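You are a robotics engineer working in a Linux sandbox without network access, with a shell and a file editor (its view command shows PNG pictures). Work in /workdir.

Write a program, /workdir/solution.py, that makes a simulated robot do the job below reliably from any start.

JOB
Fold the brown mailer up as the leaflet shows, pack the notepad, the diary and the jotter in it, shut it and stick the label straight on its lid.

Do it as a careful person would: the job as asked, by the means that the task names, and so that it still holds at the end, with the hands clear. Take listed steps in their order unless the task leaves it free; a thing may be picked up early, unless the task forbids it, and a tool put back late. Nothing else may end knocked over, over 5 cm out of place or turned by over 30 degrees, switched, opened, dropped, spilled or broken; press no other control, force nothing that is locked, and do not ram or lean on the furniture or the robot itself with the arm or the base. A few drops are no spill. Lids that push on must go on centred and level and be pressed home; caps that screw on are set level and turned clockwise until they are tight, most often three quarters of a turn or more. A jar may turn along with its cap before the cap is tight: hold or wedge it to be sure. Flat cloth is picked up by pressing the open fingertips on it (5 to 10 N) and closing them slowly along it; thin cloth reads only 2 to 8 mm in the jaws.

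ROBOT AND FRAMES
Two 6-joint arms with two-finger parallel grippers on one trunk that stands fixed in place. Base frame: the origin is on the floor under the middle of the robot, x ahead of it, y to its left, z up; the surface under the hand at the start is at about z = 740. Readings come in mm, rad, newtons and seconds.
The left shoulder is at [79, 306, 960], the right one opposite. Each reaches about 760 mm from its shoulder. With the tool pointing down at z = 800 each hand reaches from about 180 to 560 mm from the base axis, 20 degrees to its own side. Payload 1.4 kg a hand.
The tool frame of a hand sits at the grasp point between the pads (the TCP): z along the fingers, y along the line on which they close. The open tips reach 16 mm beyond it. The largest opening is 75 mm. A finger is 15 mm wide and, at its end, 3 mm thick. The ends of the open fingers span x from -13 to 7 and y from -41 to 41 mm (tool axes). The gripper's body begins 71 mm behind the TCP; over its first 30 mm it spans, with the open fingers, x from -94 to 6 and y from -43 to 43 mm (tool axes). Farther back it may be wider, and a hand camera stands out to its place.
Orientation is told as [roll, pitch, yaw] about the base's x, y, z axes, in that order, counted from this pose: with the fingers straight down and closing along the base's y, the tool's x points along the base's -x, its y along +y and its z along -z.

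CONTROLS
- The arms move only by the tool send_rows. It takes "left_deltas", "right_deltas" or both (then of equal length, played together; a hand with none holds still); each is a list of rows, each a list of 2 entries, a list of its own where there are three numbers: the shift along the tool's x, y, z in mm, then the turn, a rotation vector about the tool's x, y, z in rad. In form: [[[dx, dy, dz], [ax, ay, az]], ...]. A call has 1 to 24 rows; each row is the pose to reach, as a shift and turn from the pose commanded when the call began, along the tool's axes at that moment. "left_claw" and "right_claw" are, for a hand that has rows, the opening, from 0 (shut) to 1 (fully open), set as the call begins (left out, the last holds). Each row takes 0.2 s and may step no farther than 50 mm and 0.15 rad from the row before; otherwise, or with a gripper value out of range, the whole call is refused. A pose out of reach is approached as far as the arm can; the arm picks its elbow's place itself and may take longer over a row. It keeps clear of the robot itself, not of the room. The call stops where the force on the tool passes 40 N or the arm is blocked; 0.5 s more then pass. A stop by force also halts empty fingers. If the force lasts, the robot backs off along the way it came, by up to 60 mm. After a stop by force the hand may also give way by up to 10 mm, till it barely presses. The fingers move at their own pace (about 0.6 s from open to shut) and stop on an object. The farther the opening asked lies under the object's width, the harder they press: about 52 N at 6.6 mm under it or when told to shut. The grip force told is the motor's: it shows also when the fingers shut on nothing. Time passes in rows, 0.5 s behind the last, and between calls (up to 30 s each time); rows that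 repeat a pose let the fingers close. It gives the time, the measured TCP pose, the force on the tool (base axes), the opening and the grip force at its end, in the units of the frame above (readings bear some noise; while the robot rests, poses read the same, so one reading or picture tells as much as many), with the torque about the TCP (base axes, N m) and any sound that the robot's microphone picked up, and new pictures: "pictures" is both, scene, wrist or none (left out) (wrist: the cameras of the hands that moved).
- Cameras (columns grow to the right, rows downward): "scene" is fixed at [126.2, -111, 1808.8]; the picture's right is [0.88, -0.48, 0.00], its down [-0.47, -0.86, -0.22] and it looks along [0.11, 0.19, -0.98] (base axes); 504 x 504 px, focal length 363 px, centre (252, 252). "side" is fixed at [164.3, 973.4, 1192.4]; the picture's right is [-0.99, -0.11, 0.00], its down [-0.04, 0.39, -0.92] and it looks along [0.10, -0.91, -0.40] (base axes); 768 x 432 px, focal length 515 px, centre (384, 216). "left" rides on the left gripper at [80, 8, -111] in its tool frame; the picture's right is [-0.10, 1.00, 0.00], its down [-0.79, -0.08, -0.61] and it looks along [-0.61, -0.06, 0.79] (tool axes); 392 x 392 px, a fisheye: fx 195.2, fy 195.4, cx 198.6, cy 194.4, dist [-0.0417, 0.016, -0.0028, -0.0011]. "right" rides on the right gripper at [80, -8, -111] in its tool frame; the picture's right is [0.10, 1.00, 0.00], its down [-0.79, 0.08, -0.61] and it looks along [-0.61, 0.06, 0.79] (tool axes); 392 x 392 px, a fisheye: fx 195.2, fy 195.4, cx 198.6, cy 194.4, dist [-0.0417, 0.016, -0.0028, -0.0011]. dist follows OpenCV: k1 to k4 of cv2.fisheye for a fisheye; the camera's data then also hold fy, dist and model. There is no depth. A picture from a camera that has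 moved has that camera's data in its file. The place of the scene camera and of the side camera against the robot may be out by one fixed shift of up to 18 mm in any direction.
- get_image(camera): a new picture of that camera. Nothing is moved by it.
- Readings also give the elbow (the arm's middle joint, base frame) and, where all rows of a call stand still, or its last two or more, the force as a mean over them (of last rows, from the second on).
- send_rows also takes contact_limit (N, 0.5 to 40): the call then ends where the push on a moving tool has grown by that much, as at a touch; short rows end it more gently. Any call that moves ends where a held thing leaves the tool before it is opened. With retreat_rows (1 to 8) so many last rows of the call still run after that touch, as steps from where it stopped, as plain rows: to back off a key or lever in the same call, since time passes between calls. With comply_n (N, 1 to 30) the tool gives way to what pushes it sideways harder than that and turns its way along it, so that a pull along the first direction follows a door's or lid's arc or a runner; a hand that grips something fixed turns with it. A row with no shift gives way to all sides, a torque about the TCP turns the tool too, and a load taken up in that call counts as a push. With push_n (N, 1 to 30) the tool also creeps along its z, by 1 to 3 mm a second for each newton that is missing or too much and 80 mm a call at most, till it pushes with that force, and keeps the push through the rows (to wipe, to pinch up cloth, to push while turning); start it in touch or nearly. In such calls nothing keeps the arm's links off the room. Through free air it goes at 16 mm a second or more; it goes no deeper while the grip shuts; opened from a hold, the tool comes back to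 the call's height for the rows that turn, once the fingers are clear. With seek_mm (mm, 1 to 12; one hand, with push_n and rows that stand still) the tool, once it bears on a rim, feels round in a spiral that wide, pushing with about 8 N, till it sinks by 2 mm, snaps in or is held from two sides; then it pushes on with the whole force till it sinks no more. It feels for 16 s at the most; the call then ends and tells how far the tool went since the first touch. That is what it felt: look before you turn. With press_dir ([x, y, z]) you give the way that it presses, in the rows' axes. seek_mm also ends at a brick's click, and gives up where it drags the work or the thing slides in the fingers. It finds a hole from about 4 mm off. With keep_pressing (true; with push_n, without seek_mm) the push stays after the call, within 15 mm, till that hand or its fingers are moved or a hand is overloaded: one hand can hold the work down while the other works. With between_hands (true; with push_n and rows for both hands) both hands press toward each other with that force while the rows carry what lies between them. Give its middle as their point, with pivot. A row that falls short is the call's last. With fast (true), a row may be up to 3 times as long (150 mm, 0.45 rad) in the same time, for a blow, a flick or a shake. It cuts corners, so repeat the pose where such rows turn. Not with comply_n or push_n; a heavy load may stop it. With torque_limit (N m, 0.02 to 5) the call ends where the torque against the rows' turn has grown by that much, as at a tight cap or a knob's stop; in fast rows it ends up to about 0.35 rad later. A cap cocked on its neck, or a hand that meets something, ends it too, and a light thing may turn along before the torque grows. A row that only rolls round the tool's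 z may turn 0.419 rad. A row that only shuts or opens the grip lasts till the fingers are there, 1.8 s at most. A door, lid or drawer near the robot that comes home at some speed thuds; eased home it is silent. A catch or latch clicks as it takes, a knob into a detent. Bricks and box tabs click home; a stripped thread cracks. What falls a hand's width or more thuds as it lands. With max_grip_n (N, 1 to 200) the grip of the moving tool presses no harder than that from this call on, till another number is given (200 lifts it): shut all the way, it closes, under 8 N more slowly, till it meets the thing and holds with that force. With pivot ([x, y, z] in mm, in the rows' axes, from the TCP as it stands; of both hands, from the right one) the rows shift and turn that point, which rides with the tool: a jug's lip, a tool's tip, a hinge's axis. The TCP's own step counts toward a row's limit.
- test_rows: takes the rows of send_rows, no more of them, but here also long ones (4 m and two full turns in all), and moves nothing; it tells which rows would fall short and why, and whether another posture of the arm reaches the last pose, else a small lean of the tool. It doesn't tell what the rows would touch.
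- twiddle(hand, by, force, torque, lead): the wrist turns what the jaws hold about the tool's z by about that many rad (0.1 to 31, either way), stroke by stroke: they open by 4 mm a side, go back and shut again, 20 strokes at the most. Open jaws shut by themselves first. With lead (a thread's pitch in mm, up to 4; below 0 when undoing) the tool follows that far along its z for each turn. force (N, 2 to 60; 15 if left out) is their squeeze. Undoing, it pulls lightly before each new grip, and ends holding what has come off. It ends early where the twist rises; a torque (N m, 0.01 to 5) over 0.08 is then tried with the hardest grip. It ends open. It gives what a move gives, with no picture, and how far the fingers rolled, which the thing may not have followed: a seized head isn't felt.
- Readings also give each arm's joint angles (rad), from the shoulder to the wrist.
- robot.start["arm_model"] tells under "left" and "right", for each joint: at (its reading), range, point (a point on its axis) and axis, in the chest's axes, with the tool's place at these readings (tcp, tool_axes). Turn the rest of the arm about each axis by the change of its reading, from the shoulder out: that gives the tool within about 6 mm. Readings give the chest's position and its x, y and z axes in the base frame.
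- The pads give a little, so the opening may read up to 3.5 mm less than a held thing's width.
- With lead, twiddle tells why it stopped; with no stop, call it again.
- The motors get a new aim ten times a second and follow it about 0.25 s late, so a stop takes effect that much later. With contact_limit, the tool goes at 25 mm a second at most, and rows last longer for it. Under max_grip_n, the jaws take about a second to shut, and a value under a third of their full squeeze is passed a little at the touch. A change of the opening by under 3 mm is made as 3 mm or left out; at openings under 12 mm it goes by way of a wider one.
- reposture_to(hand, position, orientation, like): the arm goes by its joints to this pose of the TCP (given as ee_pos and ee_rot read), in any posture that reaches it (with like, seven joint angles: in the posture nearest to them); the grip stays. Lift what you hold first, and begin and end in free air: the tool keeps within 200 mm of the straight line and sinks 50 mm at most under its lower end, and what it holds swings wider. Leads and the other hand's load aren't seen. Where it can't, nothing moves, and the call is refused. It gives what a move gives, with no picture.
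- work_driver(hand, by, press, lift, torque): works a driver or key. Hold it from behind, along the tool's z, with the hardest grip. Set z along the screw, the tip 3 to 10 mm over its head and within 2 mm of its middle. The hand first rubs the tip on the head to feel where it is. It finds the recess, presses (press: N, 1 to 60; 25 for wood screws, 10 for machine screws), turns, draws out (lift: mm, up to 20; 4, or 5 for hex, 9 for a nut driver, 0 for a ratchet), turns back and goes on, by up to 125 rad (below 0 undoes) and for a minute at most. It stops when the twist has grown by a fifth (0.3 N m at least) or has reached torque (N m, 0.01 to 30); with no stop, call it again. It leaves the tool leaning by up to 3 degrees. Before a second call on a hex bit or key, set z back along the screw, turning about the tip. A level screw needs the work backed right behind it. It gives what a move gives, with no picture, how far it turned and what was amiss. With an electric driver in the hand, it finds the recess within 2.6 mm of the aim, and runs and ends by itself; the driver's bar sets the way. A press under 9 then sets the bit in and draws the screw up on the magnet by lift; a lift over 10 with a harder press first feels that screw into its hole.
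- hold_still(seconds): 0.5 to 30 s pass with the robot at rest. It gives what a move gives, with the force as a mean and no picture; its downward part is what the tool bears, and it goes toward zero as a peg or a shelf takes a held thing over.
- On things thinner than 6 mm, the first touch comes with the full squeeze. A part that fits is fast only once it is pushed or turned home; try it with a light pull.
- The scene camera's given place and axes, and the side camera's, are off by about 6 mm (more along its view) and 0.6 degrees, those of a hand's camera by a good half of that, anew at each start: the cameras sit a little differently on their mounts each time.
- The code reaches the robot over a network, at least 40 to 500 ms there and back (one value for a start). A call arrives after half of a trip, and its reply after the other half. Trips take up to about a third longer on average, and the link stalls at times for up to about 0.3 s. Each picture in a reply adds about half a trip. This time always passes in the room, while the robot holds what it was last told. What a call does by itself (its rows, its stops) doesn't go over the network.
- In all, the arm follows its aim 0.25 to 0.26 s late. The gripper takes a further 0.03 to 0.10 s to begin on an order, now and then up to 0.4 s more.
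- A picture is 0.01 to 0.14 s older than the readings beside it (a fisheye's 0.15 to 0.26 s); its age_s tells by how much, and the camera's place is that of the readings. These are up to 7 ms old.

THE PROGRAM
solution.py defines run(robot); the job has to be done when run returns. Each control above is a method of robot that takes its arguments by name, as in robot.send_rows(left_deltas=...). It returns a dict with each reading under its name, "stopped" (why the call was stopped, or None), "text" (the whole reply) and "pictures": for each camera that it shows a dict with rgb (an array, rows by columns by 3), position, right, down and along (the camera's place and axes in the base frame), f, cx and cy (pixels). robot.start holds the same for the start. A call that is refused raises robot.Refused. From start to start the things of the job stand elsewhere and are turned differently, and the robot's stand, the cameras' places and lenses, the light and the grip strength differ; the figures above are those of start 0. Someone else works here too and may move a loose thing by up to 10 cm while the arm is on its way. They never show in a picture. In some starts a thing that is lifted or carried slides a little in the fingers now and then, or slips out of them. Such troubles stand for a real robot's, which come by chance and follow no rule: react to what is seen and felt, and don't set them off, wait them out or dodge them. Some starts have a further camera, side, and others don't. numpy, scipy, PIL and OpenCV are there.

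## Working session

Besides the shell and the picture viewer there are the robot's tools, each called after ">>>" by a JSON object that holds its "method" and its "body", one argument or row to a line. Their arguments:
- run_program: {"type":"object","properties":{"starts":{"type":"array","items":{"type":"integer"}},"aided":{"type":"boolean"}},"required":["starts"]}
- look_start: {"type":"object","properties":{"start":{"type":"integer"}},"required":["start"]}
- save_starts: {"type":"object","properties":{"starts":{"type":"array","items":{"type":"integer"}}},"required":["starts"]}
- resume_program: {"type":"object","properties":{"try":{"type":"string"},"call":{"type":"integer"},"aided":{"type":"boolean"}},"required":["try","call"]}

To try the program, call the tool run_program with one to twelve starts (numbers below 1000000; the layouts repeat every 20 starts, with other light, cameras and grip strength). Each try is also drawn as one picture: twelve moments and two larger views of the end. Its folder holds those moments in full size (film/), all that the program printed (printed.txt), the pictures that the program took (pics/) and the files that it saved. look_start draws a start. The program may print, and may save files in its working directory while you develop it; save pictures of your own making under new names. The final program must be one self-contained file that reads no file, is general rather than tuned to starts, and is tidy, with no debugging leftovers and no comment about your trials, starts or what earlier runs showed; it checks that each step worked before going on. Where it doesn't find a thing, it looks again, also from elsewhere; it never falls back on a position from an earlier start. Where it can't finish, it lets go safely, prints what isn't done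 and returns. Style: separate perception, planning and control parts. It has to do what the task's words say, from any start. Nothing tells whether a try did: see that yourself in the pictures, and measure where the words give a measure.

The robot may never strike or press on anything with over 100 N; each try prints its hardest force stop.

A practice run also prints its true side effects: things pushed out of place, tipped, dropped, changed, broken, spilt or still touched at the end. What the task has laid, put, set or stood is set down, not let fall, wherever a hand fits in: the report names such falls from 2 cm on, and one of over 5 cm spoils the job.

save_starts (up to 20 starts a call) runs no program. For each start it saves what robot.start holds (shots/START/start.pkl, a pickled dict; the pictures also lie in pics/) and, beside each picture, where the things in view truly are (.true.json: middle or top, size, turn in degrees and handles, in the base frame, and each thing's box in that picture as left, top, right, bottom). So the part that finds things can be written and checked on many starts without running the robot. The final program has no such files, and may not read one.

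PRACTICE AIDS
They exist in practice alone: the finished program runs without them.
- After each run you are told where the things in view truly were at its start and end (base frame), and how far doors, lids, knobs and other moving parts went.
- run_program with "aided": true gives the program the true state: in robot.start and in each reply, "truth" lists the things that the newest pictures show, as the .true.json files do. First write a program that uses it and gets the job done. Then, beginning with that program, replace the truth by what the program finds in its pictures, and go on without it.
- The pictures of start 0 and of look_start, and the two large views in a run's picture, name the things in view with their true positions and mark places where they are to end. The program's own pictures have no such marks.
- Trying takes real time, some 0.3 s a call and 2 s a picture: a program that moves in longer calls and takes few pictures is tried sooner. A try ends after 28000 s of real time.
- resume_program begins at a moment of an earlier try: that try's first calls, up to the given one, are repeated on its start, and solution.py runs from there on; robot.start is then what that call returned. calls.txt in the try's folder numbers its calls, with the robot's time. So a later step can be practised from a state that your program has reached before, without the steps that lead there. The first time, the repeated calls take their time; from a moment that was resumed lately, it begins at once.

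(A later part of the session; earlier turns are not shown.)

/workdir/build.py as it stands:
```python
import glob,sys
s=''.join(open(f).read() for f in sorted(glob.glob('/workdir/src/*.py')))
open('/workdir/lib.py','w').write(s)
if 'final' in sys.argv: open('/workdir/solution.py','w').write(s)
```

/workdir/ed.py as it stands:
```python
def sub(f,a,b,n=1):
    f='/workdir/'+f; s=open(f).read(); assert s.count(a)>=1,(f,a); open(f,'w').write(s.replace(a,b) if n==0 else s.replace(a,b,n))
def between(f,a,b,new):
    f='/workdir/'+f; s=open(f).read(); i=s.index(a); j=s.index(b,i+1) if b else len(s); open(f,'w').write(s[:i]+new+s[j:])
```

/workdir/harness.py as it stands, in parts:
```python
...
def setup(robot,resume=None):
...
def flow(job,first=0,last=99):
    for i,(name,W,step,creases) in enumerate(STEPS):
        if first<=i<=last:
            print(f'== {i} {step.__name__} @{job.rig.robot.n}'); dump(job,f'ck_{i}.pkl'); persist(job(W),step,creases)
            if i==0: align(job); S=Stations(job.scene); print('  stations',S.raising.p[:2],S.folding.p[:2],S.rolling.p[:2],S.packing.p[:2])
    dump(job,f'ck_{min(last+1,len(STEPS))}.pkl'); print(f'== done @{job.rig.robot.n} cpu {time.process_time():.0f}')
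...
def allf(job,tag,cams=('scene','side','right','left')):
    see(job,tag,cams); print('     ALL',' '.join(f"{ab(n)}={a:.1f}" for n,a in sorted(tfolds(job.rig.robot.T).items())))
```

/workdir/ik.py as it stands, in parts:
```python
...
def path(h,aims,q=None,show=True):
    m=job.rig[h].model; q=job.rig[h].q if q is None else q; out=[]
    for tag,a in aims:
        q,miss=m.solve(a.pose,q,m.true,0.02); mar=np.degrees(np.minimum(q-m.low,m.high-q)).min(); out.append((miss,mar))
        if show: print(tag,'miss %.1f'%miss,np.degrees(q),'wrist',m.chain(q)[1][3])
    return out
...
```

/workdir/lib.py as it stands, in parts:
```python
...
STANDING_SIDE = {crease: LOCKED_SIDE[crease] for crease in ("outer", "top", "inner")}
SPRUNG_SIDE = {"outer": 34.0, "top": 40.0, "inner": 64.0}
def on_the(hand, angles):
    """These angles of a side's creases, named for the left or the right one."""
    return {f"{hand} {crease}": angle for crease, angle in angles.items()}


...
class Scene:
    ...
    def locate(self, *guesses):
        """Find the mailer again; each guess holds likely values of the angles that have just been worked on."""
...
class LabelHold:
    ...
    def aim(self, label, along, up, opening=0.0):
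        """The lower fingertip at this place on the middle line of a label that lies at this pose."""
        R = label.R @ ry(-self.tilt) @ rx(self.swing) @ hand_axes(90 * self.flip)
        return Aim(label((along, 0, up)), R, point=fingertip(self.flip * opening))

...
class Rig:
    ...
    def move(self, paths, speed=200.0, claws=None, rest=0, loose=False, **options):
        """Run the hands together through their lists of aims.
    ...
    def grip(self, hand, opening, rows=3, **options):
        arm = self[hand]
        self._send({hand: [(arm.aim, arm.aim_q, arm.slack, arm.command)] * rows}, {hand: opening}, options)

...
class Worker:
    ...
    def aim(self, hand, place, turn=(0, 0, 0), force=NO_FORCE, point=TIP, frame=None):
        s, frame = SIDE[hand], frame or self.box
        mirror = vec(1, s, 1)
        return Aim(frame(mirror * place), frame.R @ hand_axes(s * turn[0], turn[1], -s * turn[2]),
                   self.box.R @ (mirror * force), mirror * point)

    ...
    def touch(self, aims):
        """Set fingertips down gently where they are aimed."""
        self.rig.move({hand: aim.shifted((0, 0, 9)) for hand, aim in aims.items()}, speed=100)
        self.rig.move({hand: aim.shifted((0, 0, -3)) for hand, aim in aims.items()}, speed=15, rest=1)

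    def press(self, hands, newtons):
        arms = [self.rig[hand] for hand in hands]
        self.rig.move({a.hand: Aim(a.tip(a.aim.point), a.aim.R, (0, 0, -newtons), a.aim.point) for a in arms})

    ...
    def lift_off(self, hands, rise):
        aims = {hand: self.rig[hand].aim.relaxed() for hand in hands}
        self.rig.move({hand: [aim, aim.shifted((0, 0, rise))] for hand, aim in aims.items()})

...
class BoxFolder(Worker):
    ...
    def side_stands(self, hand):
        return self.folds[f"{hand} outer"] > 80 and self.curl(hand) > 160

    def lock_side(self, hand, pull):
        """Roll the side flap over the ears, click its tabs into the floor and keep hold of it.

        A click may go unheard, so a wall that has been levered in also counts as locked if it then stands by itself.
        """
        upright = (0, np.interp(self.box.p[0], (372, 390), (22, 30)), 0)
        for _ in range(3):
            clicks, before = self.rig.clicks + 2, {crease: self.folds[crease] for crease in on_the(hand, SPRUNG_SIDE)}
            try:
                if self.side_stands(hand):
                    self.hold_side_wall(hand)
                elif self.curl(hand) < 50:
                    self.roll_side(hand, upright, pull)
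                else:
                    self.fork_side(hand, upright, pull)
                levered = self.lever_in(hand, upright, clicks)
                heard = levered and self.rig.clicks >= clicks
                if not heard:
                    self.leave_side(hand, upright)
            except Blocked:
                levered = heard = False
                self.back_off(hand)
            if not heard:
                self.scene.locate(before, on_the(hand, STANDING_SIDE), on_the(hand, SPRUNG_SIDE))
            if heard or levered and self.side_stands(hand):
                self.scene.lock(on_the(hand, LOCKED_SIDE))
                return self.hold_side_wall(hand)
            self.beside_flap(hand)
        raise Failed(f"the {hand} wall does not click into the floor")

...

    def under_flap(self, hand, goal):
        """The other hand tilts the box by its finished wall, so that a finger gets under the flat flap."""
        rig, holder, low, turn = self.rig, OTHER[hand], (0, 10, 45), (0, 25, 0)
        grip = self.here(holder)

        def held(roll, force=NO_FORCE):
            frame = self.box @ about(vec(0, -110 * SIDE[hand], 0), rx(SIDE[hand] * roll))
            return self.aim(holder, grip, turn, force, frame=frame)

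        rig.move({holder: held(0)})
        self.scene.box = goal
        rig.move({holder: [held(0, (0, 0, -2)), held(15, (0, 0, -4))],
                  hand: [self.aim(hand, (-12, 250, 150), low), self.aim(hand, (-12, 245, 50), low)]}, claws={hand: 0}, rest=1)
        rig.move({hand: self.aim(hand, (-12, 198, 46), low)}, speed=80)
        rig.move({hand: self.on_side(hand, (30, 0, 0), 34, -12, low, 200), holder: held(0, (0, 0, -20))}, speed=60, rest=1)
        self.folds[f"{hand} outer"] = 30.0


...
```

View /workdir/runs/168_start217/film.png

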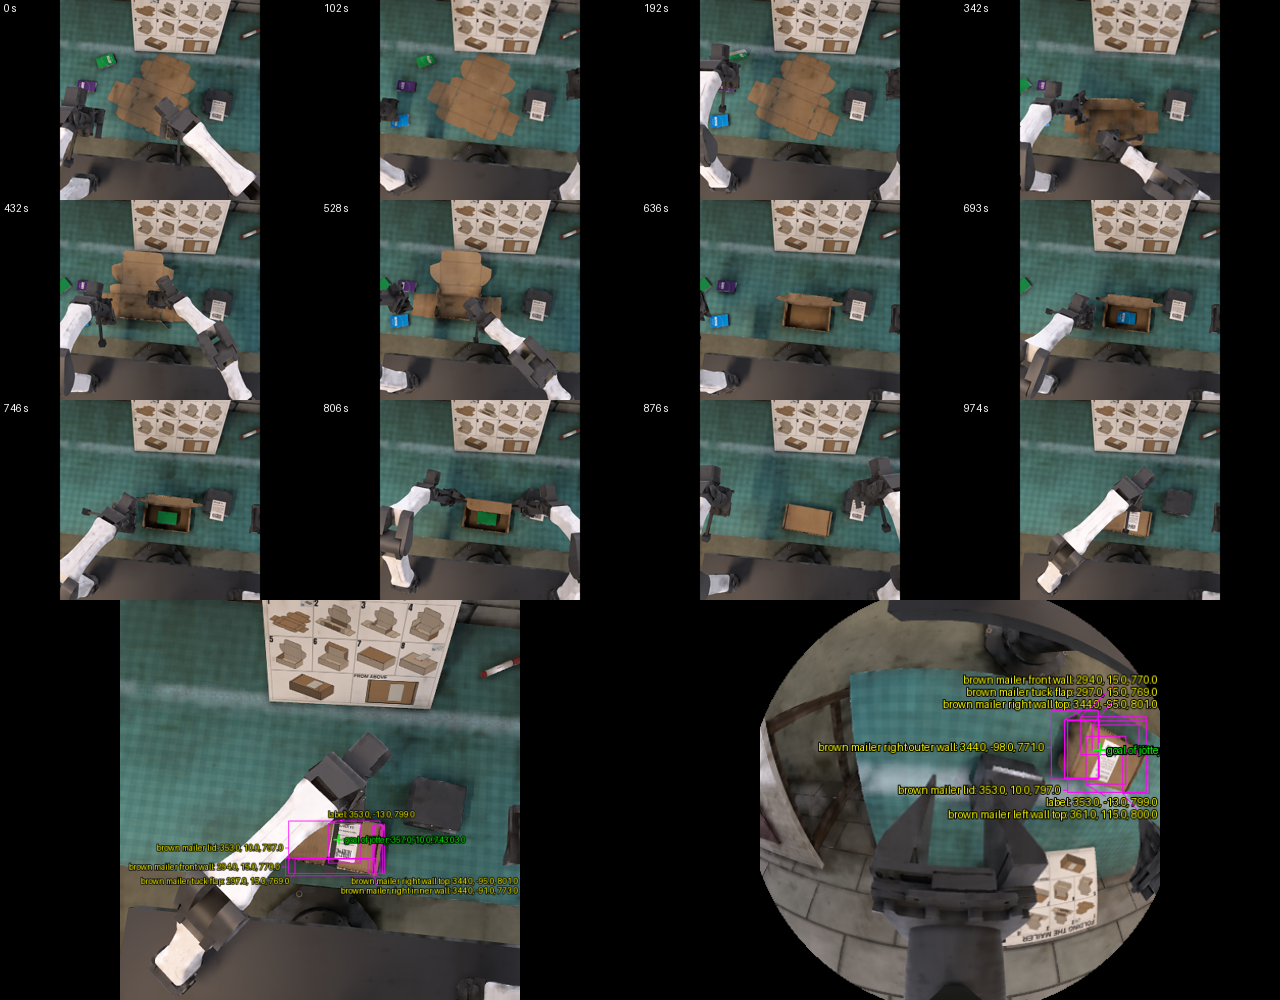

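```bash
cd /workdir && cp -r src src_bak_168 && python3 - <<'E'
from ed import *
sub('h_folder','''        A click may go unheard, so a wall that has been levered in also counts as locked if it then stands by itself.
''','''        A click may go unheard, so a wall that stands by itself after it was levered in is pressed home and counts too.
''')
sub('h_folder','''            if heard or levered and self.side_stands(hand):
                self.scene.lock''','''            if not heard and levered and self.side_stands(hand):
                self.press_home(hand)
                self.scene.locate(on_the(hand, STANDING_SIDE), on_the(hand, SPRUNG_SIDE))
            if heard or levered and self.side_stands(hand):
                self.scene.lock''')
sub('h_folder','''    def under_flap(self, hand, goal):''','''    def press_home(self, hand):
        """Push the tabs of a standing wall all the way into their slots, from above."""
        rig, turn, clicks = self.rig, (-60, 15, 0), self.rig.clicks
        rig.move({hand: [self.aim(hand, place, turn) for place in ((-20, 110, 120), (-8, 103, 85))]}, claws={hand: 0})
        self.touch({hand: self.aim(hand, (-8, 103, 61), turn)})
        for newtons in (12, 17, 22):
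            if rig.clicks == clicks:
                self.press([hand], newtons)
                rig.grip(hand, 0, 2)
        self.lift_off([hand], 50)

    def under_flap(self, hand, goal):''')
E
python3 build.py && cat > solution.py <<'E'
import sys; sys.path.insert(0,'/workdir'); from harness import *
@guard
def run(robot):
    job=setup(robot)
    flow(job,0,5)
    WATCH.update({'lever_in':('scene',),'press_home':('scene',),'leave_side':('scene',)})
    flow(job,6,6)
    allf(job,'right')
    flow(job,7,7)
    allf(job,'both')
E
```

```text
Traceback (most recent call last):
  File "<stdin>", line 2, in <module>
  File "/workdir/ed.py", line 2, in sub
    f='/workdir/'+f; s=open(f).read(); assert s.count(a)>=1,(f,a); open(f,'w').write(s.replace(a,b) if n==0 else s.replace(a,b,n))
                       ~~~~^^^
FileNotFoundError: [Errno 2] No such file or directory: '/workdir/h_folder'
```

>>> {"method": "run_program", "body": {
  "starts": [217,237,257,277,234],
  "aided": true
}}

```text
start 217: the program ran to its end; ended at 483 s after 284 calls; force stops 0; side effects: none; picture: runs/169_start217/film.png
truly, at the start (base frame, mm): brown mailer middle [413.0, 83.0, 741.0], turned -108.0 degrees; notepad middle [314.0, 399.0, 748.0], turned 102.0 degrees; brown mailer inside top [416.0, 82.0, 743.0], turned -108.0 degrees; diary middle [488.0, 427.0, 748.0], turned 89.0 degrees; jotter middle [627.0, 350.0, 748.0], turned -63.0 degrees; label middle [421.0, -219.0, 815.0], turned -97.0 degrees; brown mailer right front ear middle [290.0, -15.0, 741.0], turned to -0.0 degrees (shut 90.0, open 0.0); brown mailer right outer wall middle [370.0, -47.0, 741.0], turned to 0.0 degrees (shut 90.0, open 0.0); brown mailer right wall top middle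 [361.0, -78.0, 741.0], turned to 0.0 degrees (shut 90.0, open 0.0); brown mailer right inner wall middle [351.0, -108.0, 741.0], turned to 0.0 degrees (shut 90.0, open 0.0); brown mailer front wall middle [329.0, 110.0, 741.0], turned to 0.0 degrees (shut 90.0, open 0.0); brown mailer left front ear middle [370.0, 235.0, 741.0], turned to -0.0 degrees (shut 90.0, open 0.0); brown mailer right back ear middle [455.0, -68.0, 741.0], turned to 0.0 degrees (shut 90.0, open 0.0); brown mailer back wall middle [497.0, 56.0, 741.0], turned to -0.0 degrees (shut 90.0, open 0.0); brown mailer left wall top middle [465.0, 245.0, 741.0], turned to 0.0 degrees (shut 90.0, open 0.0); brown mailer left outer wall middle [455.0, 214.0, 741.0], turned to 0.0 degrees (shut 90.0, open 0.0)
truly, at the end (base frame, mm): brown mailer middle [369.0, 15.0, 741.0], turned -91.0 degrees; notepad middle [311.0, 430.0, 748.0], turned 103.0 degrees; brown mailer inside top [373.0, 15.0, 743.0], turned -91.0 degrees; diary middle [488.0, 427.0, 748.0], turned 89.0 degrees; jotter middle [468.0, 566.0, 748.0], turned -63.0 degrees; label middle [421.0, -219.0, 815.0], turned -97.0 degrees; brown mailer left wall top middle [371.0, 120.0, 800.0], turned to 82.5 degrees (shut 90.0, open 0.0); brown mailer left lid wing middle [432.0, 132.0, 858.0], turned to 1.6 degrees (shut 90.0, open 0.0); brown mailer left inner wall middle [371.0, 116.0, 772.0], turned to 96.7 degrees (shut 90.0, open 0.0); brown mailer left outer wall middle [371.0, 123.0, 771.0], turned to 89.6 degrees (shut 90.0, open 0.0); brown mailer left front ear middle [338.0, 120.0, 769.0], turned to 89.5 degrees (shut 90.0, open 0.0); brown mailer lid middle [431.0, 14.0, 857.0], turned to -0.9 degrees (shut 90.0, open 0.0); brown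 mailer tuck flap middle [434.0, 14.0, 940.0], turned to 0.0 degrees (shut 90.0, open 0.0); brown mailer front wall middle [310.0, 16.0, 770.0], turned to 89.9 degrees (shut 90.0, open 0.0); brown mailer back wall middle [429.0, 14.0, 771.0], turned to 89.0 degrees (shut 90.0, open 0.0); brown mailer right wall top middle [368.0, -90.0, 800.0], turned to 86.5 degrees (shut 90.0, open 0.0)
truly, parts that move: brown mailer right front ear turns from 90 (shut) to 0 (open) degrees: -0 at the start, -78.9 to 172 on the way, 89.5 at the end; brown mailer right outer wall turns from 90 (shut) to 0 (open) degrees: 0 at the start, 0 to 90.5 on the way, 89.5 at the end; brown mailer right wall top turns from 90 (shut) to 0 (open) degrees: 0 at the start, 0 to 98.9 on the way, 86.5 at the end; brown mailer right inner wall turns from 90 (shut) to 0 (open) degrees: 0 at the start, 0 to 111.2 on the way, 92.8 at the end; brown mailer front wall turns from 90 (shut) to 0 (open) degrees: 0 at the start, 0 to 161.6 on the way, 89.9 at the end; brown mailer left front ear turns from 90 (shut) to 0 (open) degrees: -0 at the start, -78.9 to 167.6 on the way, 89.5 at the end; brown mailer right back ear turns from 90 (shut) to 0 (open) degrees: 0 at the start, 0 to 172 on the way, 89.5 at the end; brown mailer back wall turns from 90 (shut) to 0 (open) degrees: -0 at the start, -0 to 92.3 on the way, 89 at the end

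start 237: the program ran to its end; ended at 675 s after 404 calls; force stops 1, the hardest at 40 N; side effects: none; picture: runs/169_start237/film.png
truly, at the start (base frame, mm): brown mailer middle [413.0, 83.0, 741.0], turned -108.0 degrees; notepad middle [314.0, 399.0, 748.0], turned 102.0 degrees; brown mailer inside top [416.0, 82.0, 743.0], turned -108.0 degrees; diary middle [488.0, 427.0, 748.0], turned 89.0 degrees; jotter middle [627.0, 350.0, 748.0], turned -63.0 degrees; label middle [421.0, -219.0, 815.0], turned -97.0 degrees; brown mailer right front ear middle [290.0, -15.0, 741.0], turned to -0.0 degrees (shut 90.0, open 0.0); brown mailer left front ear middle [370.0, 235.0, 741.0], turned to -0.0 degrees (shut 90.0, open 0.0); brown mailer right outer wall middle [370.0, -47.0, 741.0], turned to 0.0 degrees (shut 90.0, open 0.0); brown mailer right wall top middle [361.0, -78.0, 741.0], turned to 0.0 degrees (shut 90.0, open 0.0); brown mailer right inner wall middle [351.0, -108.0, 741.0], turned to 0.0 degrees (shut 90.0, open 0.0); brown mailer front wall middle [329.0, 110.0, 741.0], turned to 0.0 degrees (shut 90.0, open 0.0); brown mailer left outer wall middle [455.0, 214.0, 741.0], turned to 0.0 degrees (shut 90.0, open 0.0); brown mailer left wall top middle [465.0, 245.0, 741.0], turned to 0.0 degrees (shut 90.0, open 0.0); brown mailer right back ear middle [455.0, -68.0, 741.0], turned to 0.0 degrees (shut 90.0, open 0.0); brown mailer left inner wall middle [474.0, 275.0, 741.0], turned to 0.0 degrees (shut 90.0, open 0.0)
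truly, at the end (base frame, mm): 
truly, parts that move: brown mailer right front ear turns from 90 (shut) to 0 (open) degrees: -0 at the start, -0 to -0 on the way, -0 at the end; brown mailer left front ear turns from 90 (shut) to 0 (open) degrees: -0 at the start, -0 to -0 on the way, -0 at the end; brown mailer right outer wall turns from 90 (shut) to 0 (open) degrees: 0 at the start, 0 to 0 on the way, 0 at the end; brown mailer right wall top turns from 90 (shut) to 0 (open) degrees: 0 at the start, 0 to 0 on the way, 0 at the end; brown mailer right inner wall turns from 90 (shut) to 0 (open) degrees: 0 at the start, 0 to 0 on the way, 0 at the end; brown mailer front wall turns from 90 (shut) to 0 (open) degrees: 0 at the start, 0 to 0 on the way, 0 at the end; brown mailer left outer wall turns from 90 (shut) to 0 (open) degrees: 0 at the start, 0 to 0 on the way, 0 at the end; brown mailer left wall top turns from 90 (shut) to 0 (open) degrees: 0 at the start, 0 to 0 on the way, 0 at the end

start 257: the program ran to its end; ended at 475 s after 317 calls; force stops 0; side effects: none; picture: runs/169_start257/film.png
truly, at the start (base frame, mm): brown mailer middle [413.0, 83.0, 741.0], turned -108.0 degrees; notepad middle [314.0, 399.0, 748.0], turned 102.0 degrees; brown mailer inside top [416.0, 82.0, 743.0], turned -108.0 degrees; diary middle [488.0, 427.0, 748.0], turned 89.0 degrees; jotter middle [627.0, 350.0, 748.0], turned -63.0 degrees; label middle [421.0, -219.0, 815.0], turned -97.0 degrees; brown mailer left front ear middle [370.0, 235.0, 741.0], turned to -0.0 degrees (shut 90.0, open 0.0); label feeder middle [459.0, -223.0, 777.0], turned -97.0 degrees; brown mailer left inner wall middle [474.0, 275.0, 741.0], turned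 to 0.0 degrees (shut 90.0, open 0.0); brown mailer left wall top middle [465.0, 245.0, 741.0], turned to 0.0 degrees (shut 90.0, open 0.0); brown mailer left outer wall middle [455.0, 214.0, 741.0], turned to 0.0 degrees (shut 90.0, open 0.0); brown mailer front wall middle [329.0, 110.0, 741.0], turned to 0.0 degrees (shut 90.0, open 0.0); brown mailer right inner wall middle [351.0, -108.0, 741.0], turned to 0.0 degrees (shut 90.0, open 0.0); brown mailer right wall top middle [361.0, -78.0, 741.0], turned to 0.0 degrees (shut 90.0, open 0.0); brown mailer left back ear middle [535.0, 182.0, 741.0], turned to 0.0 degrees (shut 90.0, open 0.0); brown mailer right outer wall middle [370.0, -47.0, 741.0], turned to 0.0 degrees (shut 90.0, open 0.0)
truly, at the end (base frame, mm): brown mailer middle [380.0, 16.0, 741.0], turned -91.0 degrees; notepad middle [309.0, 430.0, 748.0], turned 103.0 degrees; brown mailer inside top [384.0, 16.0, 743.0], turned -91.0 degrees; diary middle [488.0, 427.0, 748.0], turned 89.0 degrees; jotter middle [465.0, 567.0, 748.0], turned -63.0 degrees; label middle [421.0, -219.0, 815.0], turned -97.0 degrees; brown mailer left wall top middle [383.0, 122.0, 799.0], turned to 92.4 degrees (shut 90.0, open 0.0); brown mailer left lid wing middle [445.0, 133.0, 858.0], turned to -1.6 degrees (shut 90.0, open 0.0); brown mailer left outer wall middle [383.0, 125.0, 771.0], turned to 89.5 degrees (shut 90.0, open 0.0); brown mailer left inner wall middle [383.0, 118.0, 771.0], turned to 86.9 degrees (shut 90.0, open 0.0); brown mailer left front ear middle [349.0, 122.0, 770.0], turned to 89.5 degrees (shut 90.0, open 0.0); brown mailer lid middle [442.0, 15.0, 857.0], turned to -0.7 degrees (shut 90.0, open 0.0); brown mailer front wall middle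 [321.0, 18.0, 770.0], turned to 89.0 degrees (shut 90.0, open 0.0); brown mailer tuck flap middle [444.0, 15.0, 940.0], turned to 0.0 degrees (shut 90.0, open 0.0); brown mailer back wall middle [440.0, 15.0, 771.0], turned to 89.0 degrees (shut 90.0, open 0.0); brown mailer right wall top middle [378.0, -89.0, 800.0], turned to 83.8 degrees (shut 90.0, open 0.0)
truly, parts that move: brown mailer left front ear turns from 90 (shut) to 0 (open) degrees: -0 at the start, -78.8 to 172 on the way, 89.5 at the end; brown mailer left inner wall turns from 90 (shut) to 0 (open) degrees: 0 at the start, -0.1 to 108.4 on the way, 86.9 at the end; brown mailer left wall top turns from 90 (shut) to 0 (open) degrees: 0 at the start, 0 to 98.3 on the way, 92.4 at the end; brown mailer left outer wall turns from 90 (shut) to 0 (open) degrees: 0 at the start, -0.3 to 90.5 on the way, 89.5 at the end; brown mailer front wall turns from 90 (shut) to 0 (open) degrees: 0 at the start, 0 to 162.1 on the way, 89 at the end; brown mailer right inner wall turns from 90 (shut) to 0 (open) degrees: 0 at the start, 0 to 111.4 on the way, 95.5 at the end; brown mailer right wall top turns from 90 (shut) to 0 (open) degrees: 0 at the start, 0 to 98 on the way, 83.8 at the end; brown mailer left back ear turns from 90 (shut) to 0 (open) degrees: 0 at the start, 0 to 172 on the way, 89.5 at the end

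start 277: the program ran to its end; ended at 510 s after 322 calls; force stops 0; side effects: none; picture: runs/169_start277/film.png
truly, at the start (base frame, mm): brown mailer middle [413.0, 83.0, 741.0], turned -108.0 degrees; notepad middle [314.0, 399.0, 748.0], turned 102.0 degrees; brown mailer inside top [416.0, 82.0, 743.0], turned -108.0 degrees; diary middle [488.0, 427.0, 748.0], turned 89.0 degrees; jotter middle [627.0, 350.0, 748.0], turned -63.0 degrees; label middle [421.0, -219.0, 815.0], turned -97.0 degrees; brown mailer right front ear middle [290.0, -15.0, 741.0], turned to -0.0 degrees (shut 90.0, open 0.0); brown mailer right outer wall middle [370.0, -47.0, 741.0], turned to 0.0 degrees (shut 90.0, open 0.0); brown mailer right wall top middle [361.0, -78.0, 741.0], turned to 0.0 degrees (shut 90.0, open 0.0); brown mailer right inner wall middle [351.0, -108.0, 741.0], turned to 0.0 degrees (shut 90.0, open 0.0); brown mailer left front ear middle [370.0, 235.0, 741.0], turned to -0.0 degrees (shut 90.0, open 0.0); brown mailer front wall middle [329.0, 110.0, 741.0], turned to 0.0 degrees (shut 90.0, open 0.0); brown mailer right back ear middle [455.0, -68.0, 741.0], turned to 0.0 degrees (shut 90.0, open 0.0); brown mailer left inner wall middle [474.0, 275.0, 741.0], turned to 0.0 degrees (shut 90.0, open 0.0); brown mailer left wall top middle [465.0, 245.0, 741.0], turned to 0.0 degrees (shut 90.0, open 0.0); brown mailer left outer wall middle [455.0, 214.0, 741.0], turned to 0.0 degrees (shut 90.0, open 0.0)
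truly, at the end (base frame, mm): brown mailer middle [373.0, 13.0, 741.0], turned -91.0 degrees; notepad middle [312.0, 429.0, 748.0], turned 103.0 degrees; brown mailer inside top [377.0, 13.0, 743.0], turned -91.0 degrees; diary middle [488.0, 427.0, 748.0], turned 89.0 degrees; jotter middle [469.0, 567.0, 748.0], turned -62.0 degrees; label middle [421.0, -219.0, 815.0], turned -97.0 degrees; brown mailer left wall top middle [375.0, 118.0, 800.0], turned to 81.4 degrees (shut 90.0, open 0.0); brown mailer left lid wing middle [435.0, 130.0, 858.0], turned to 4.4 degrees (shut 90.0, open 0.0); brown mailer left inner wall middle [375.0, 114.0, 772.0], turned to 97.8 degrees (shut 90.0, open 0.0); brown mailer left outer wall middle [375.0, 121.0, 771.0], turned to 89.6 degrees (shut 90.0, open 0.0); brown mailer left front ear middle [343.0, 118.0, 769.0], turned to 89.5 degrees (shut 90.0, open 0.0); brown mailer lid middle [435.0, 11.0, 857.0], turned to -0.8 degrees (shut 90.0, open 0.0); brown mailer front wall middle [314.0, 14.0, 770.0], turned to 90.6 degrees (shut 90.0, open 0.0); brown mailer tuck flap middle [437.0, 11.0, 940.0], turned to 0.0 degrees (shut 90.0, open 0.0); brown mailer back wall middle [433.0, 12.0, 771.0], turned to 89.1 degrees (shut 90.0, open 0.0); brown mailer right wall top middle [371.0, -92.0, 800.0], turned to 75.4 degrees (shut 90.0, open 0.0)
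truly, parts that move: brown mailer right front ear turns from 90 (shut) to 0 (open) degrees: -0 at the start, -78.9 to 167.4 on the way, 89.5 at the end; brown mailer right outer wall turns from 90 (shut) to 0 (open) degrees: 0 at the start, 0 to 90.5 on the way, 89.7 at the end; brown mailer right wall top turns from 90 (shut) to 0 (open) degrees: 0 at the start, 0 to 79.4 on the way, 75.4 at the end; brown mailer right inner wall turns from 90 (shut) to 0 (open) degrees: 0 at the start, 0 to 113 on the way, 103.6 at the end; brown mailer left front ear turns from 90 (shut) to 0 (open) degrees: -0 at the start, -78.9 to 171.5 on the way, 89.5 at the end; brown mailer front wall turns from 90 (shut) to 0 (open) degrees: 0 at the start, 0 to 162 on the way, 90.6 at the end; brown mailer right back ear turns from 90 (shut) to 0 (open) degrees: 0 at the start, 0 to 172 on the way, 89.5 at the end; brown mailer left inner wall turns from 90 (shut) to 0 (open) degrees: 0 at the start, 0 to 111.8 on the way, 97.8 at the end

start 234: the program ran to its end; ended at 477 s after 305 calls; force stops 0; side effects: none; picture: runs/169_start234/film.png
truly, at the start (base frame, mm): brown mailer middle [360.0, 73.0, 741.0], turned -90.0 degrees; notepad middle [290.0, 380.0, 748.0], turned -83.0 degrees; brown mailer inside top [364.0, 72.0, 743.0], turned -90.0 degrees; diary middle [402.0, 365.0, 748.0], turned 111.0 degrees; jotter middle [539.0, 346.0, 748.0], turned -61.0 degrees; label middle [404.0, -226.0, 815.0], turned -97.0 degrees; brown mailer right front ear middle [273.0, -58.0, 741.0], turned to -0.0 degrees (shut 90.0, open 0.0); brown mailer right outer wall middle [360.0, -65.0, 741.0], turned to -0.0 degrees (shut 90.0, open 0.0); brown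 mailer front wall middle [272.0, 73.0, 741.0], turned to 0.0 degrees (shut 90.0, open 0.0); brown mailer right wall top middle [360.0, -97.0, 741.0], turned to 0.0 degrees (shut 90.0, open 0.0); brown mailer right inner wall middle [359.0, -129.0, 741.0], turned to 0.0 degrees (shut 90.0, open 0.0); brown mailer left inner wall middle [361.0, 274.0, 741.0], turned to 0.0 degrees (shut 90.0, open 0.0); brown mailer left wall top middle [361.0, 242.0, 741.0], turned to 0.0 degrees (shut 90.0, open 0.0); brown mailer right back ear middle [446.0, -59.0, 741.0], turned to 0.0 degrees (shut 90.0, open 0.0); brown mailer left front ear middle [274.0, 204.0, 741.0], turned to -0.0 degrees (shut 90.0, open 0.0); brown mailer left outer wall middle [361.0, 210.0, 741.0], turned to -0.0 degrees (shut 90.0, open 0.0)
truly, at the end (base frame, mm): brown mailer middle [364.0, 7.0, 741.0], turned -91.0 degrees; notepad middle [267.0, 420.0, 748.0], turned -83.0 degrees; brown mailer inside top [368.0, 7.0, 743.0], turned -91.0 degrees; diary middle [404.0, 443.0, 748.0], turned 112.0 degrees; jotter middle [511.0, 442.0, 748.0], turned -61.0 degrees; label middle [404.0, -226.0, 815.0], turned -97.0 degrees; brown mailer left wall top middle [365.0, 112.0, 800.0], turned to 86.8 degrees (shut 90.0, open 0.0); brown mailer left lid wing middle [425.0, 124.0, 858.0], turned to 5.1 degrees (shut 90.0, open 0.0); brown mailer left inner wall middle [365.0, 108.0, 771.0], turned to 92.5 degrees (shut 90.0, open 0.0); brown mailer left outer wall middle [365.0, 115.0, 771.0], turned to 89.5 degrees (shut 90.0, open 0.0); brown mailer left front ear middle [333.0, 112.0, 769.0], turned to 89.5 degrees (shut 90.0, open 0.0); brown mailer lid middle [426.0, 6.0, 857.0], turned to -0.8 degrees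 (shut 90.0, open 0.0); brown mailer front wall middle [305.0, 7.0, 770.0], turned to 90.4 degrees (shut 90.0, open 0.0); brown mailer back wall middle [424.0, 6.0, 771.0], turned to 89.1 degrees (shut 90.0, open 0.0); brown mailer tuck flap middle [428.0, 6.0, 940.0], turned to 0.0 degrees (shut 90.0, open 0.0); brown mailer right wall top middle [363.0, -98.0, 800.0], turned to 80.1 degrees (shut 90.0, open 0.0)
truly, parts that move: brown mailer right front ear turns from 90 (shut) to 0 (open) degrees: -0 at the start, -78.8 to 172 on the way, 89.5 at the end; brown mailer right outer wall turns from 90 (shut) to 0 (open) degrees: -0 at the start, -0 to 90.5 on the way, 89.6 at the end; brown mailer front wall turns from 90 (shut) to 0 (open) degrees: 0 at the start, 0 to 162.1 on the way, 90.4 at the end; brown mailer right wall top turns from 90 (shut) to 0 (open) degrees: 0 at the start, 0 to 98.1 on the way, 80.1 at the end; brown mailer right inner wall turns from 90 (shut) to 0 (open) degrees: 0 at the start, 0 to 111.2 on the way, 99.1 at the end; brown mailer left inner wall turns from 90 (shut) to 0 (open) degrees: 0 at the start, 0 to 111 on the way, 92.5 at the end; brown mailer left wall top turns from 90 (shut) to 0 (open) degrees: 0 at the start, 0 to 98.7 on the way, 86.8 at the end; brown mailer right back ear turns from 90 (shut) to 0 (open) degrees: 0 at the start, 0 to 171.9 on the way, 89.5 at the end
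```

```bash
cd /workdir && cat lg; cat runs/169_start237/log.txt | cut -c1-190 | head -150
```

```text
#!/bin/bash
# lg RUN [tail lines]
for d in /workdir/runs/$1*/; do echo "#### $(basename $d)"; tail -n ${2:-500} $d/log.txt | sed -E 's/ +$//; s/  +/ /g'; done
== 0 survey @0
  offset [-7. -3.] -0.2 errs ['1,2,1', '-1,-1,1', '1,-1,-0', '1,3,-2']
  stations [335.  80.] [396. 140.] [400.  20.] [360.  15.]
== 1 make_room @41
  [44] slide_one notepad [309. 399.] 102 moved 0 err 1,2,1
  [56] slide_one notepad [308. 427.] 103 moved 5 err 1,1,0
  [59] slide_one jotter [621. 345.] 116 moved 1 err 1,-1,-1
  [72] slide_one jotter [711. 327.] 126 moved 342 err 2,-0,-0
  [75] slide_one jotter [711. 326.] 127 moved 1 err 2,-1,0
  [89] slide_one jotter [713. 327.] 127 moved 343 err 1,-1,0
  [92] slide_one jotter [713. 327.] 127 moved 1 err 1,-2,0
   [97] slide/slide_one: stopped in row 5 (left hand): the force on the tool passed its limit at 40 N (the readings are from after the stop); the commanded pose is now the measured one
   BLOCKED stopped in row 5 (left hand): the force on the tool passed its limit a slide/slide_one
  [106] slide_one jotter [712. 327.] 127 moved 343 err 2,-0,1
  [109] slide_one jotter [712. 327.] 127 moved 1 err 2,-1,1
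  [123] slide_one jotter [706. 327.] 126 moved 339 err 2,-0,0
  [126] slide_one jotter [706. 326.] 127 moved 1 err 2,-1,1
  [140] slide_one jotter [676. 317.] 133 moved 325 err 8,5,12
  [143] slide_one jotter [676. 317.] 132 moved 0 err 8,5,10
  [156] slide_one jotter [596. 278.] 146 moved 304 err ?
  [159] slide_one jotter [597. 278.] 146 moved 0 err ?
  [170] slide_one jotter [470. 548.] 145 moved 7 err ?
== 2 place_blank @170
  [183] loc drag (346,83,2)  m0.53
  [194] loc drag (337,81,6)  m0.53
== 3 raise_back_wall @194
  [201] loc pry_wing (338,81,6)  m0.68
  [211] loc raise_back_wall (338,82,6) Lw=12 m0.71
  [223] loc raise_back_wall (340,81,5) back=44 Lw=12 lid=1 m0.42
== 4 raise_front_wall @223
  [228] loc raise_front_wall (341,82,5)  m0.57
  [236] loc bend_front_wall (342,79,7) front=98 tilt=0 m0.50
  [240] loc bend_front_wall (397,138,5) front=89 m0.47
  [247] loc raise_front_wall (399,139,5) front=52 tilt=0 m0.60
  [261] loc overfold_front_wall (407,144,1)  m0.20
  [269] loc raise_front_wall (406,144,1) front=81 m0.32
== 5 fold_ears @269
  [275] loc fold_ears (406,143,0) front=81 Lfe=87 m0.38
  [281] loc fold_ears (406,143,1) back=29 Lbe=91 m0.43
  [288] loc hold_front_wall (404,142,1) front=91 m0.31
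  [293] loc hold_front_wall (405,142,1) back=30 m0.51
  [299] loc fold_ears (405,143,1) front=92 Rfe=89 m0.51
  [305] loc fold_ears (405,142,1) back=29 Rbe=90 m0.51
== done @305 cpu 77
== 6 fold_right_wall @305
  [315] loc fold_right_wall (405,152,2) back=33 Ro=39 m0.52
  [326] loc fold_right_wall (405,151,2) back=33 Lw=15 m0.49
  [334] loc fold_right_wall (399,152,5) back=86 Lw=3 lid=1 m0.38
  [340] loc beside_flap (395,154,3) Ro=38 m0.47
 [345] lever_in l [56 80 103] e[-8 5 -7] F[1 -1 20] w2 | r [-12 -105  20] e[-4 -0 -2] F[-3 -4 2] w8
   lever_in no truth
 [347] lever_in l [56 80 103] e[-8 5 -7] F[2 -1 19] w2 | r [-15 -105  17] e[-4 0 -4] F[2 2 17] w8
   lever_in no truth
   [349] lever_in/lock_side: heard: click, click
 [349] lever_in l [56 80 103] e[-8 6 -7] F[2 -0 20] w2 | r [-18 -105  15] e[-6 0 -5] F[-6 -13 16] w16
   lever_in no truth
  [361] loc fold_right_wall (393,156,2) back=86 Lw=4 m0.39
== done @361 cpu 81
   right no truth
     ALL 
== 7 fold_left_wall @365
 [377] lever_in l [-13 109 21] e[-5 4 -1] F[-2 3 4] w8 | r [-6 -107  26] e[-3 -2 -4] F[-1 0 19] w9
   lever_in no truth
 [379] lever_in l [-16 109 18] e[-3 0 -2] F[4 -3 14] w8 | r [-6 -107  26] e[-3 -2 -4] F[-1 1 20] w9
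   lever_in no truth
   [381] lever_in/lock_side: heard: click, click
 [381] lever_in l [-16 106 17] e[-3 -3 -3] F[-5 13 19] w15 | r [-4 -111  26] e[-1 -6 -4] F[0 -1 19] w9
   lever_in no truth
  [392] loc fold_left_wall (400,16,-2) back=87 m0.34
  [400] loc fold_left_wall (365,14,-1) Li=105 Lo=89 Ri=98 Ro=89 m0.59
== done @400 cpu 83
   both no truth
     ALL 
END
```

View /workdir/runs/169_start237/film.png

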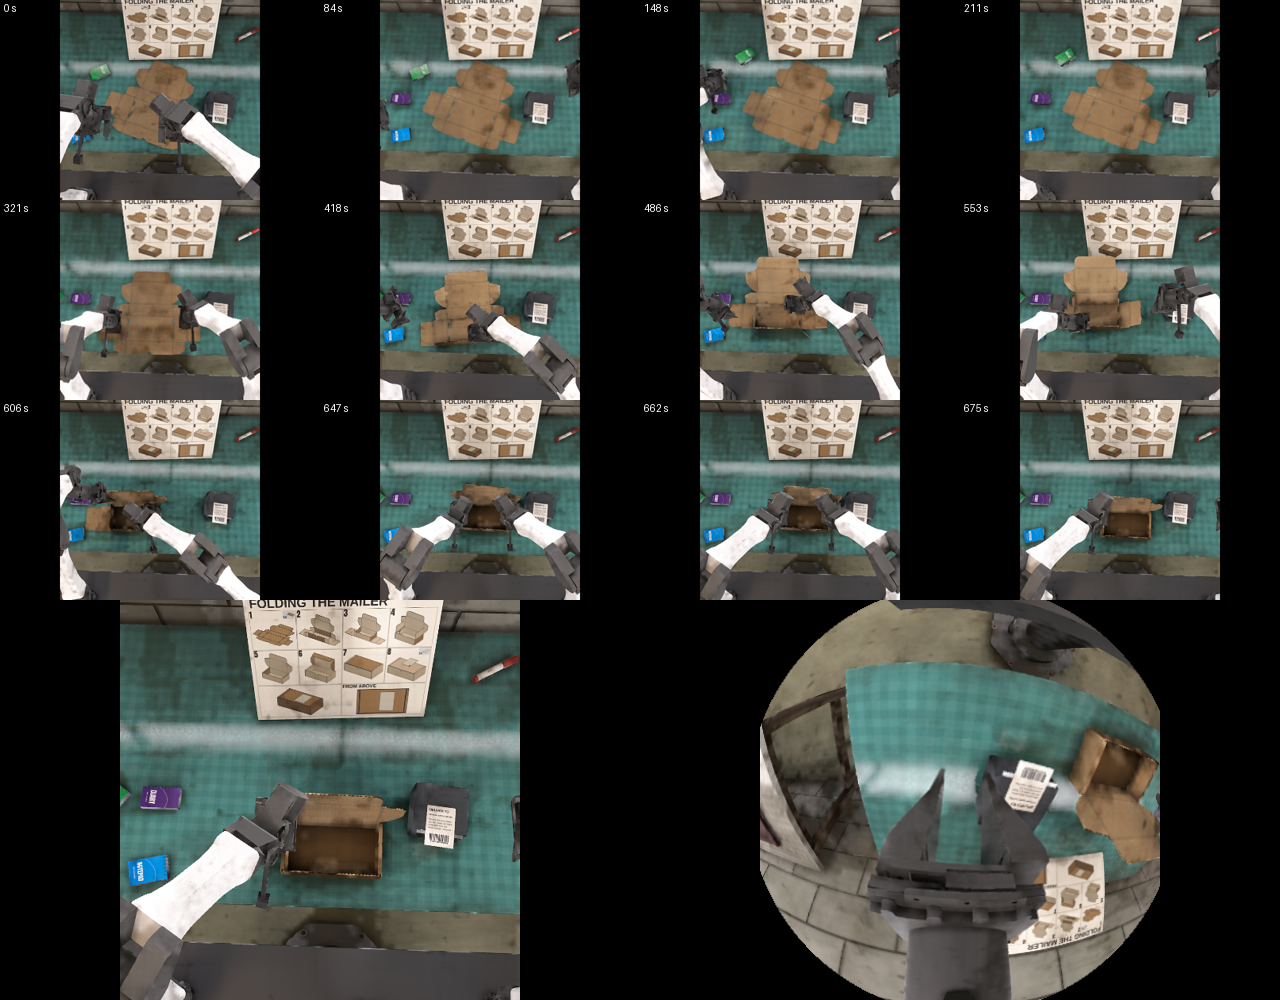

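```bash
cd /workdir && for s in 217 257 277 234; do echo "### $s"; sed -n '/== 6/,/== 7/p' runs/169_start$s/log.txt | sed -E 's/ +$//; s/  +/ /g' | grep -v "^ \[[0-9]*\] lever_in l" | cut -c1-170; done
```

```text
### 217
== 6 fold_right_wall @185
 [195] loc fold_right_wall (394,149,5) back=33
 [206] loc fold_right_wall (394,149,5) Ro=39
 [214] loc fold_right_wall (388,150,9) back=86 Lw=1 THINKS Lw=16
 [220] loc beside_flap (384,151,6) back=91 lid=-3 THINKS Lw=16
 [226] lever_in (382,152,6) Ri=111 Ro=90 Rt=69
 [228] lever_in (382,152,6)
 [229] lever_in/lock_side: heard: click, click
 [230] lever_in (381,152,5) Ri=89 Rt=92 ERR(2,-1,1)
 [241] loc fold_right_wall (380,152,5) back=86 Lw=2 Ri=92 Rt=88 ERR(0,-3,-0) THINKS Rt=82
== done @241 cpu 61
 [245] right (380,152,5) ERR(0,-3,-0)
 ALL back=85.7 front=89.8 Lw=1.6 lid=-1.0 Rbe=89.5 Rfe=89.5 Ri=92.0 Ro=89.6 Rt=88.5 Rw=0.0
== 7 fold_left_wall @245
### 257
== 6 fold_right_wall @206
 [216] loc fold_right_wall (405,150,1) back=34
 [227] loc fold_right_wall (405,150,1) Ro=37
 [235] loc fold_right_wall (399,151,4) back=86 Lw=2
 [241] loc beside_flap (395,152,2) back=90 lid=-2
 [247] lever_in (392,152,3) front=86 lid=3 Ri=111 Ro=90 Rt=69 ERR(3,-1,-0)
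 [249] lever_in (391,152,3) ERR(3,-1,-0)
 [250] lever_in/lock_side: heard: click, click
 [251] lever_in (389,154,1) Ri=100 Rt=80 ERR(5,-2,1)
 [253] hold_side_wall/lock_side: right hand out of reach, approached as far as the arm can: row 1 (row 1: the arm can't take that pose from this posture; short by 0.0 mm 
 [263] loc fold_right_wall (388,154,1) back=86 Lw=-2 lid=-1 ERR(1,-5,-1)
== done @263 cpu 67
 [267] right (388,154,1) ERR(1,-5,-1)
 ALL back=85.5 front=88.0 Lw=-1.7 lid=-0.9 Rbe=89.5 Rfe=89.5 Ri=99.9 Ro=89.7 Rt=80.5 Rw=-1.4
== 7 fold_left_wall @267
### 277
== 6 fold_right_wall @221
 [231] loc fold_right_wall (397,147,2) back=34 THINKS Lbe=97
 [242] loc fold_right_wall (397,147,2) Ro=37
 [250] loc fold_right_wall (392,148,6) back=87 Lw=2 THINKS Lw=16
 [256] loc beside_flap (387,150,3) back=92 lid=-3 THINKS Lw=16
 [262] lever_in (386,150,3) Rfe=90 Ri=113 Ro=90 Rt=67
 [264] lever_in (386,150,3)
 [266] lever_in (385,150,2) Ri=101 Rt=79
 [267] lever_in/lock_side: heard: click, click
 [268] lever_in (384,151,2) ERR(2,-2,1)
 [279] loc fold_right_wall (383,151,2) back=86
== done @279 cpu 69
 [283] right (383,151,2)
 ALL back=85.6 front=90.7 Lw=4.4 lid=-1.1 Rbe=89.5 Rfe=89.5 Ri=102.7 Ro=89.7 Rt=77.6 Rw=-1.4
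== 7 fold_left_wall @283
### 234
== 6 fold_right_wall @206
 [216] loc fold_right_wall (394,146,3)
 [227] loc fold_right_wall (394,145,3) Ro=38
 [235] loc fold_right_wall (393,146,4) back=91 Lw=3
 [241] loc beside_flap (392,146,3)
 [247] lever_in (391,146,3) Ri=111 Ro=90 Rt=69
 [249] lever_in (391,146,3)
 [250] lever_in/lock_side: heard: click, click
 [251] lever_in (390,147,2) Ri=99 Rt=82
 [262] loc fold_right_wall (389,147,2) back=86
== done @262 cpu 68
 [266] right (389,147,2)
 ALL back=86.1 front=90.5 Lw=5.1 lid=-1.1 Rbe=89.5 Rfe=89.5 Ri=100.2 Ro=89.7 Rt=80.2 Rw=-1.4
== 7 fold_left_wall @266
```

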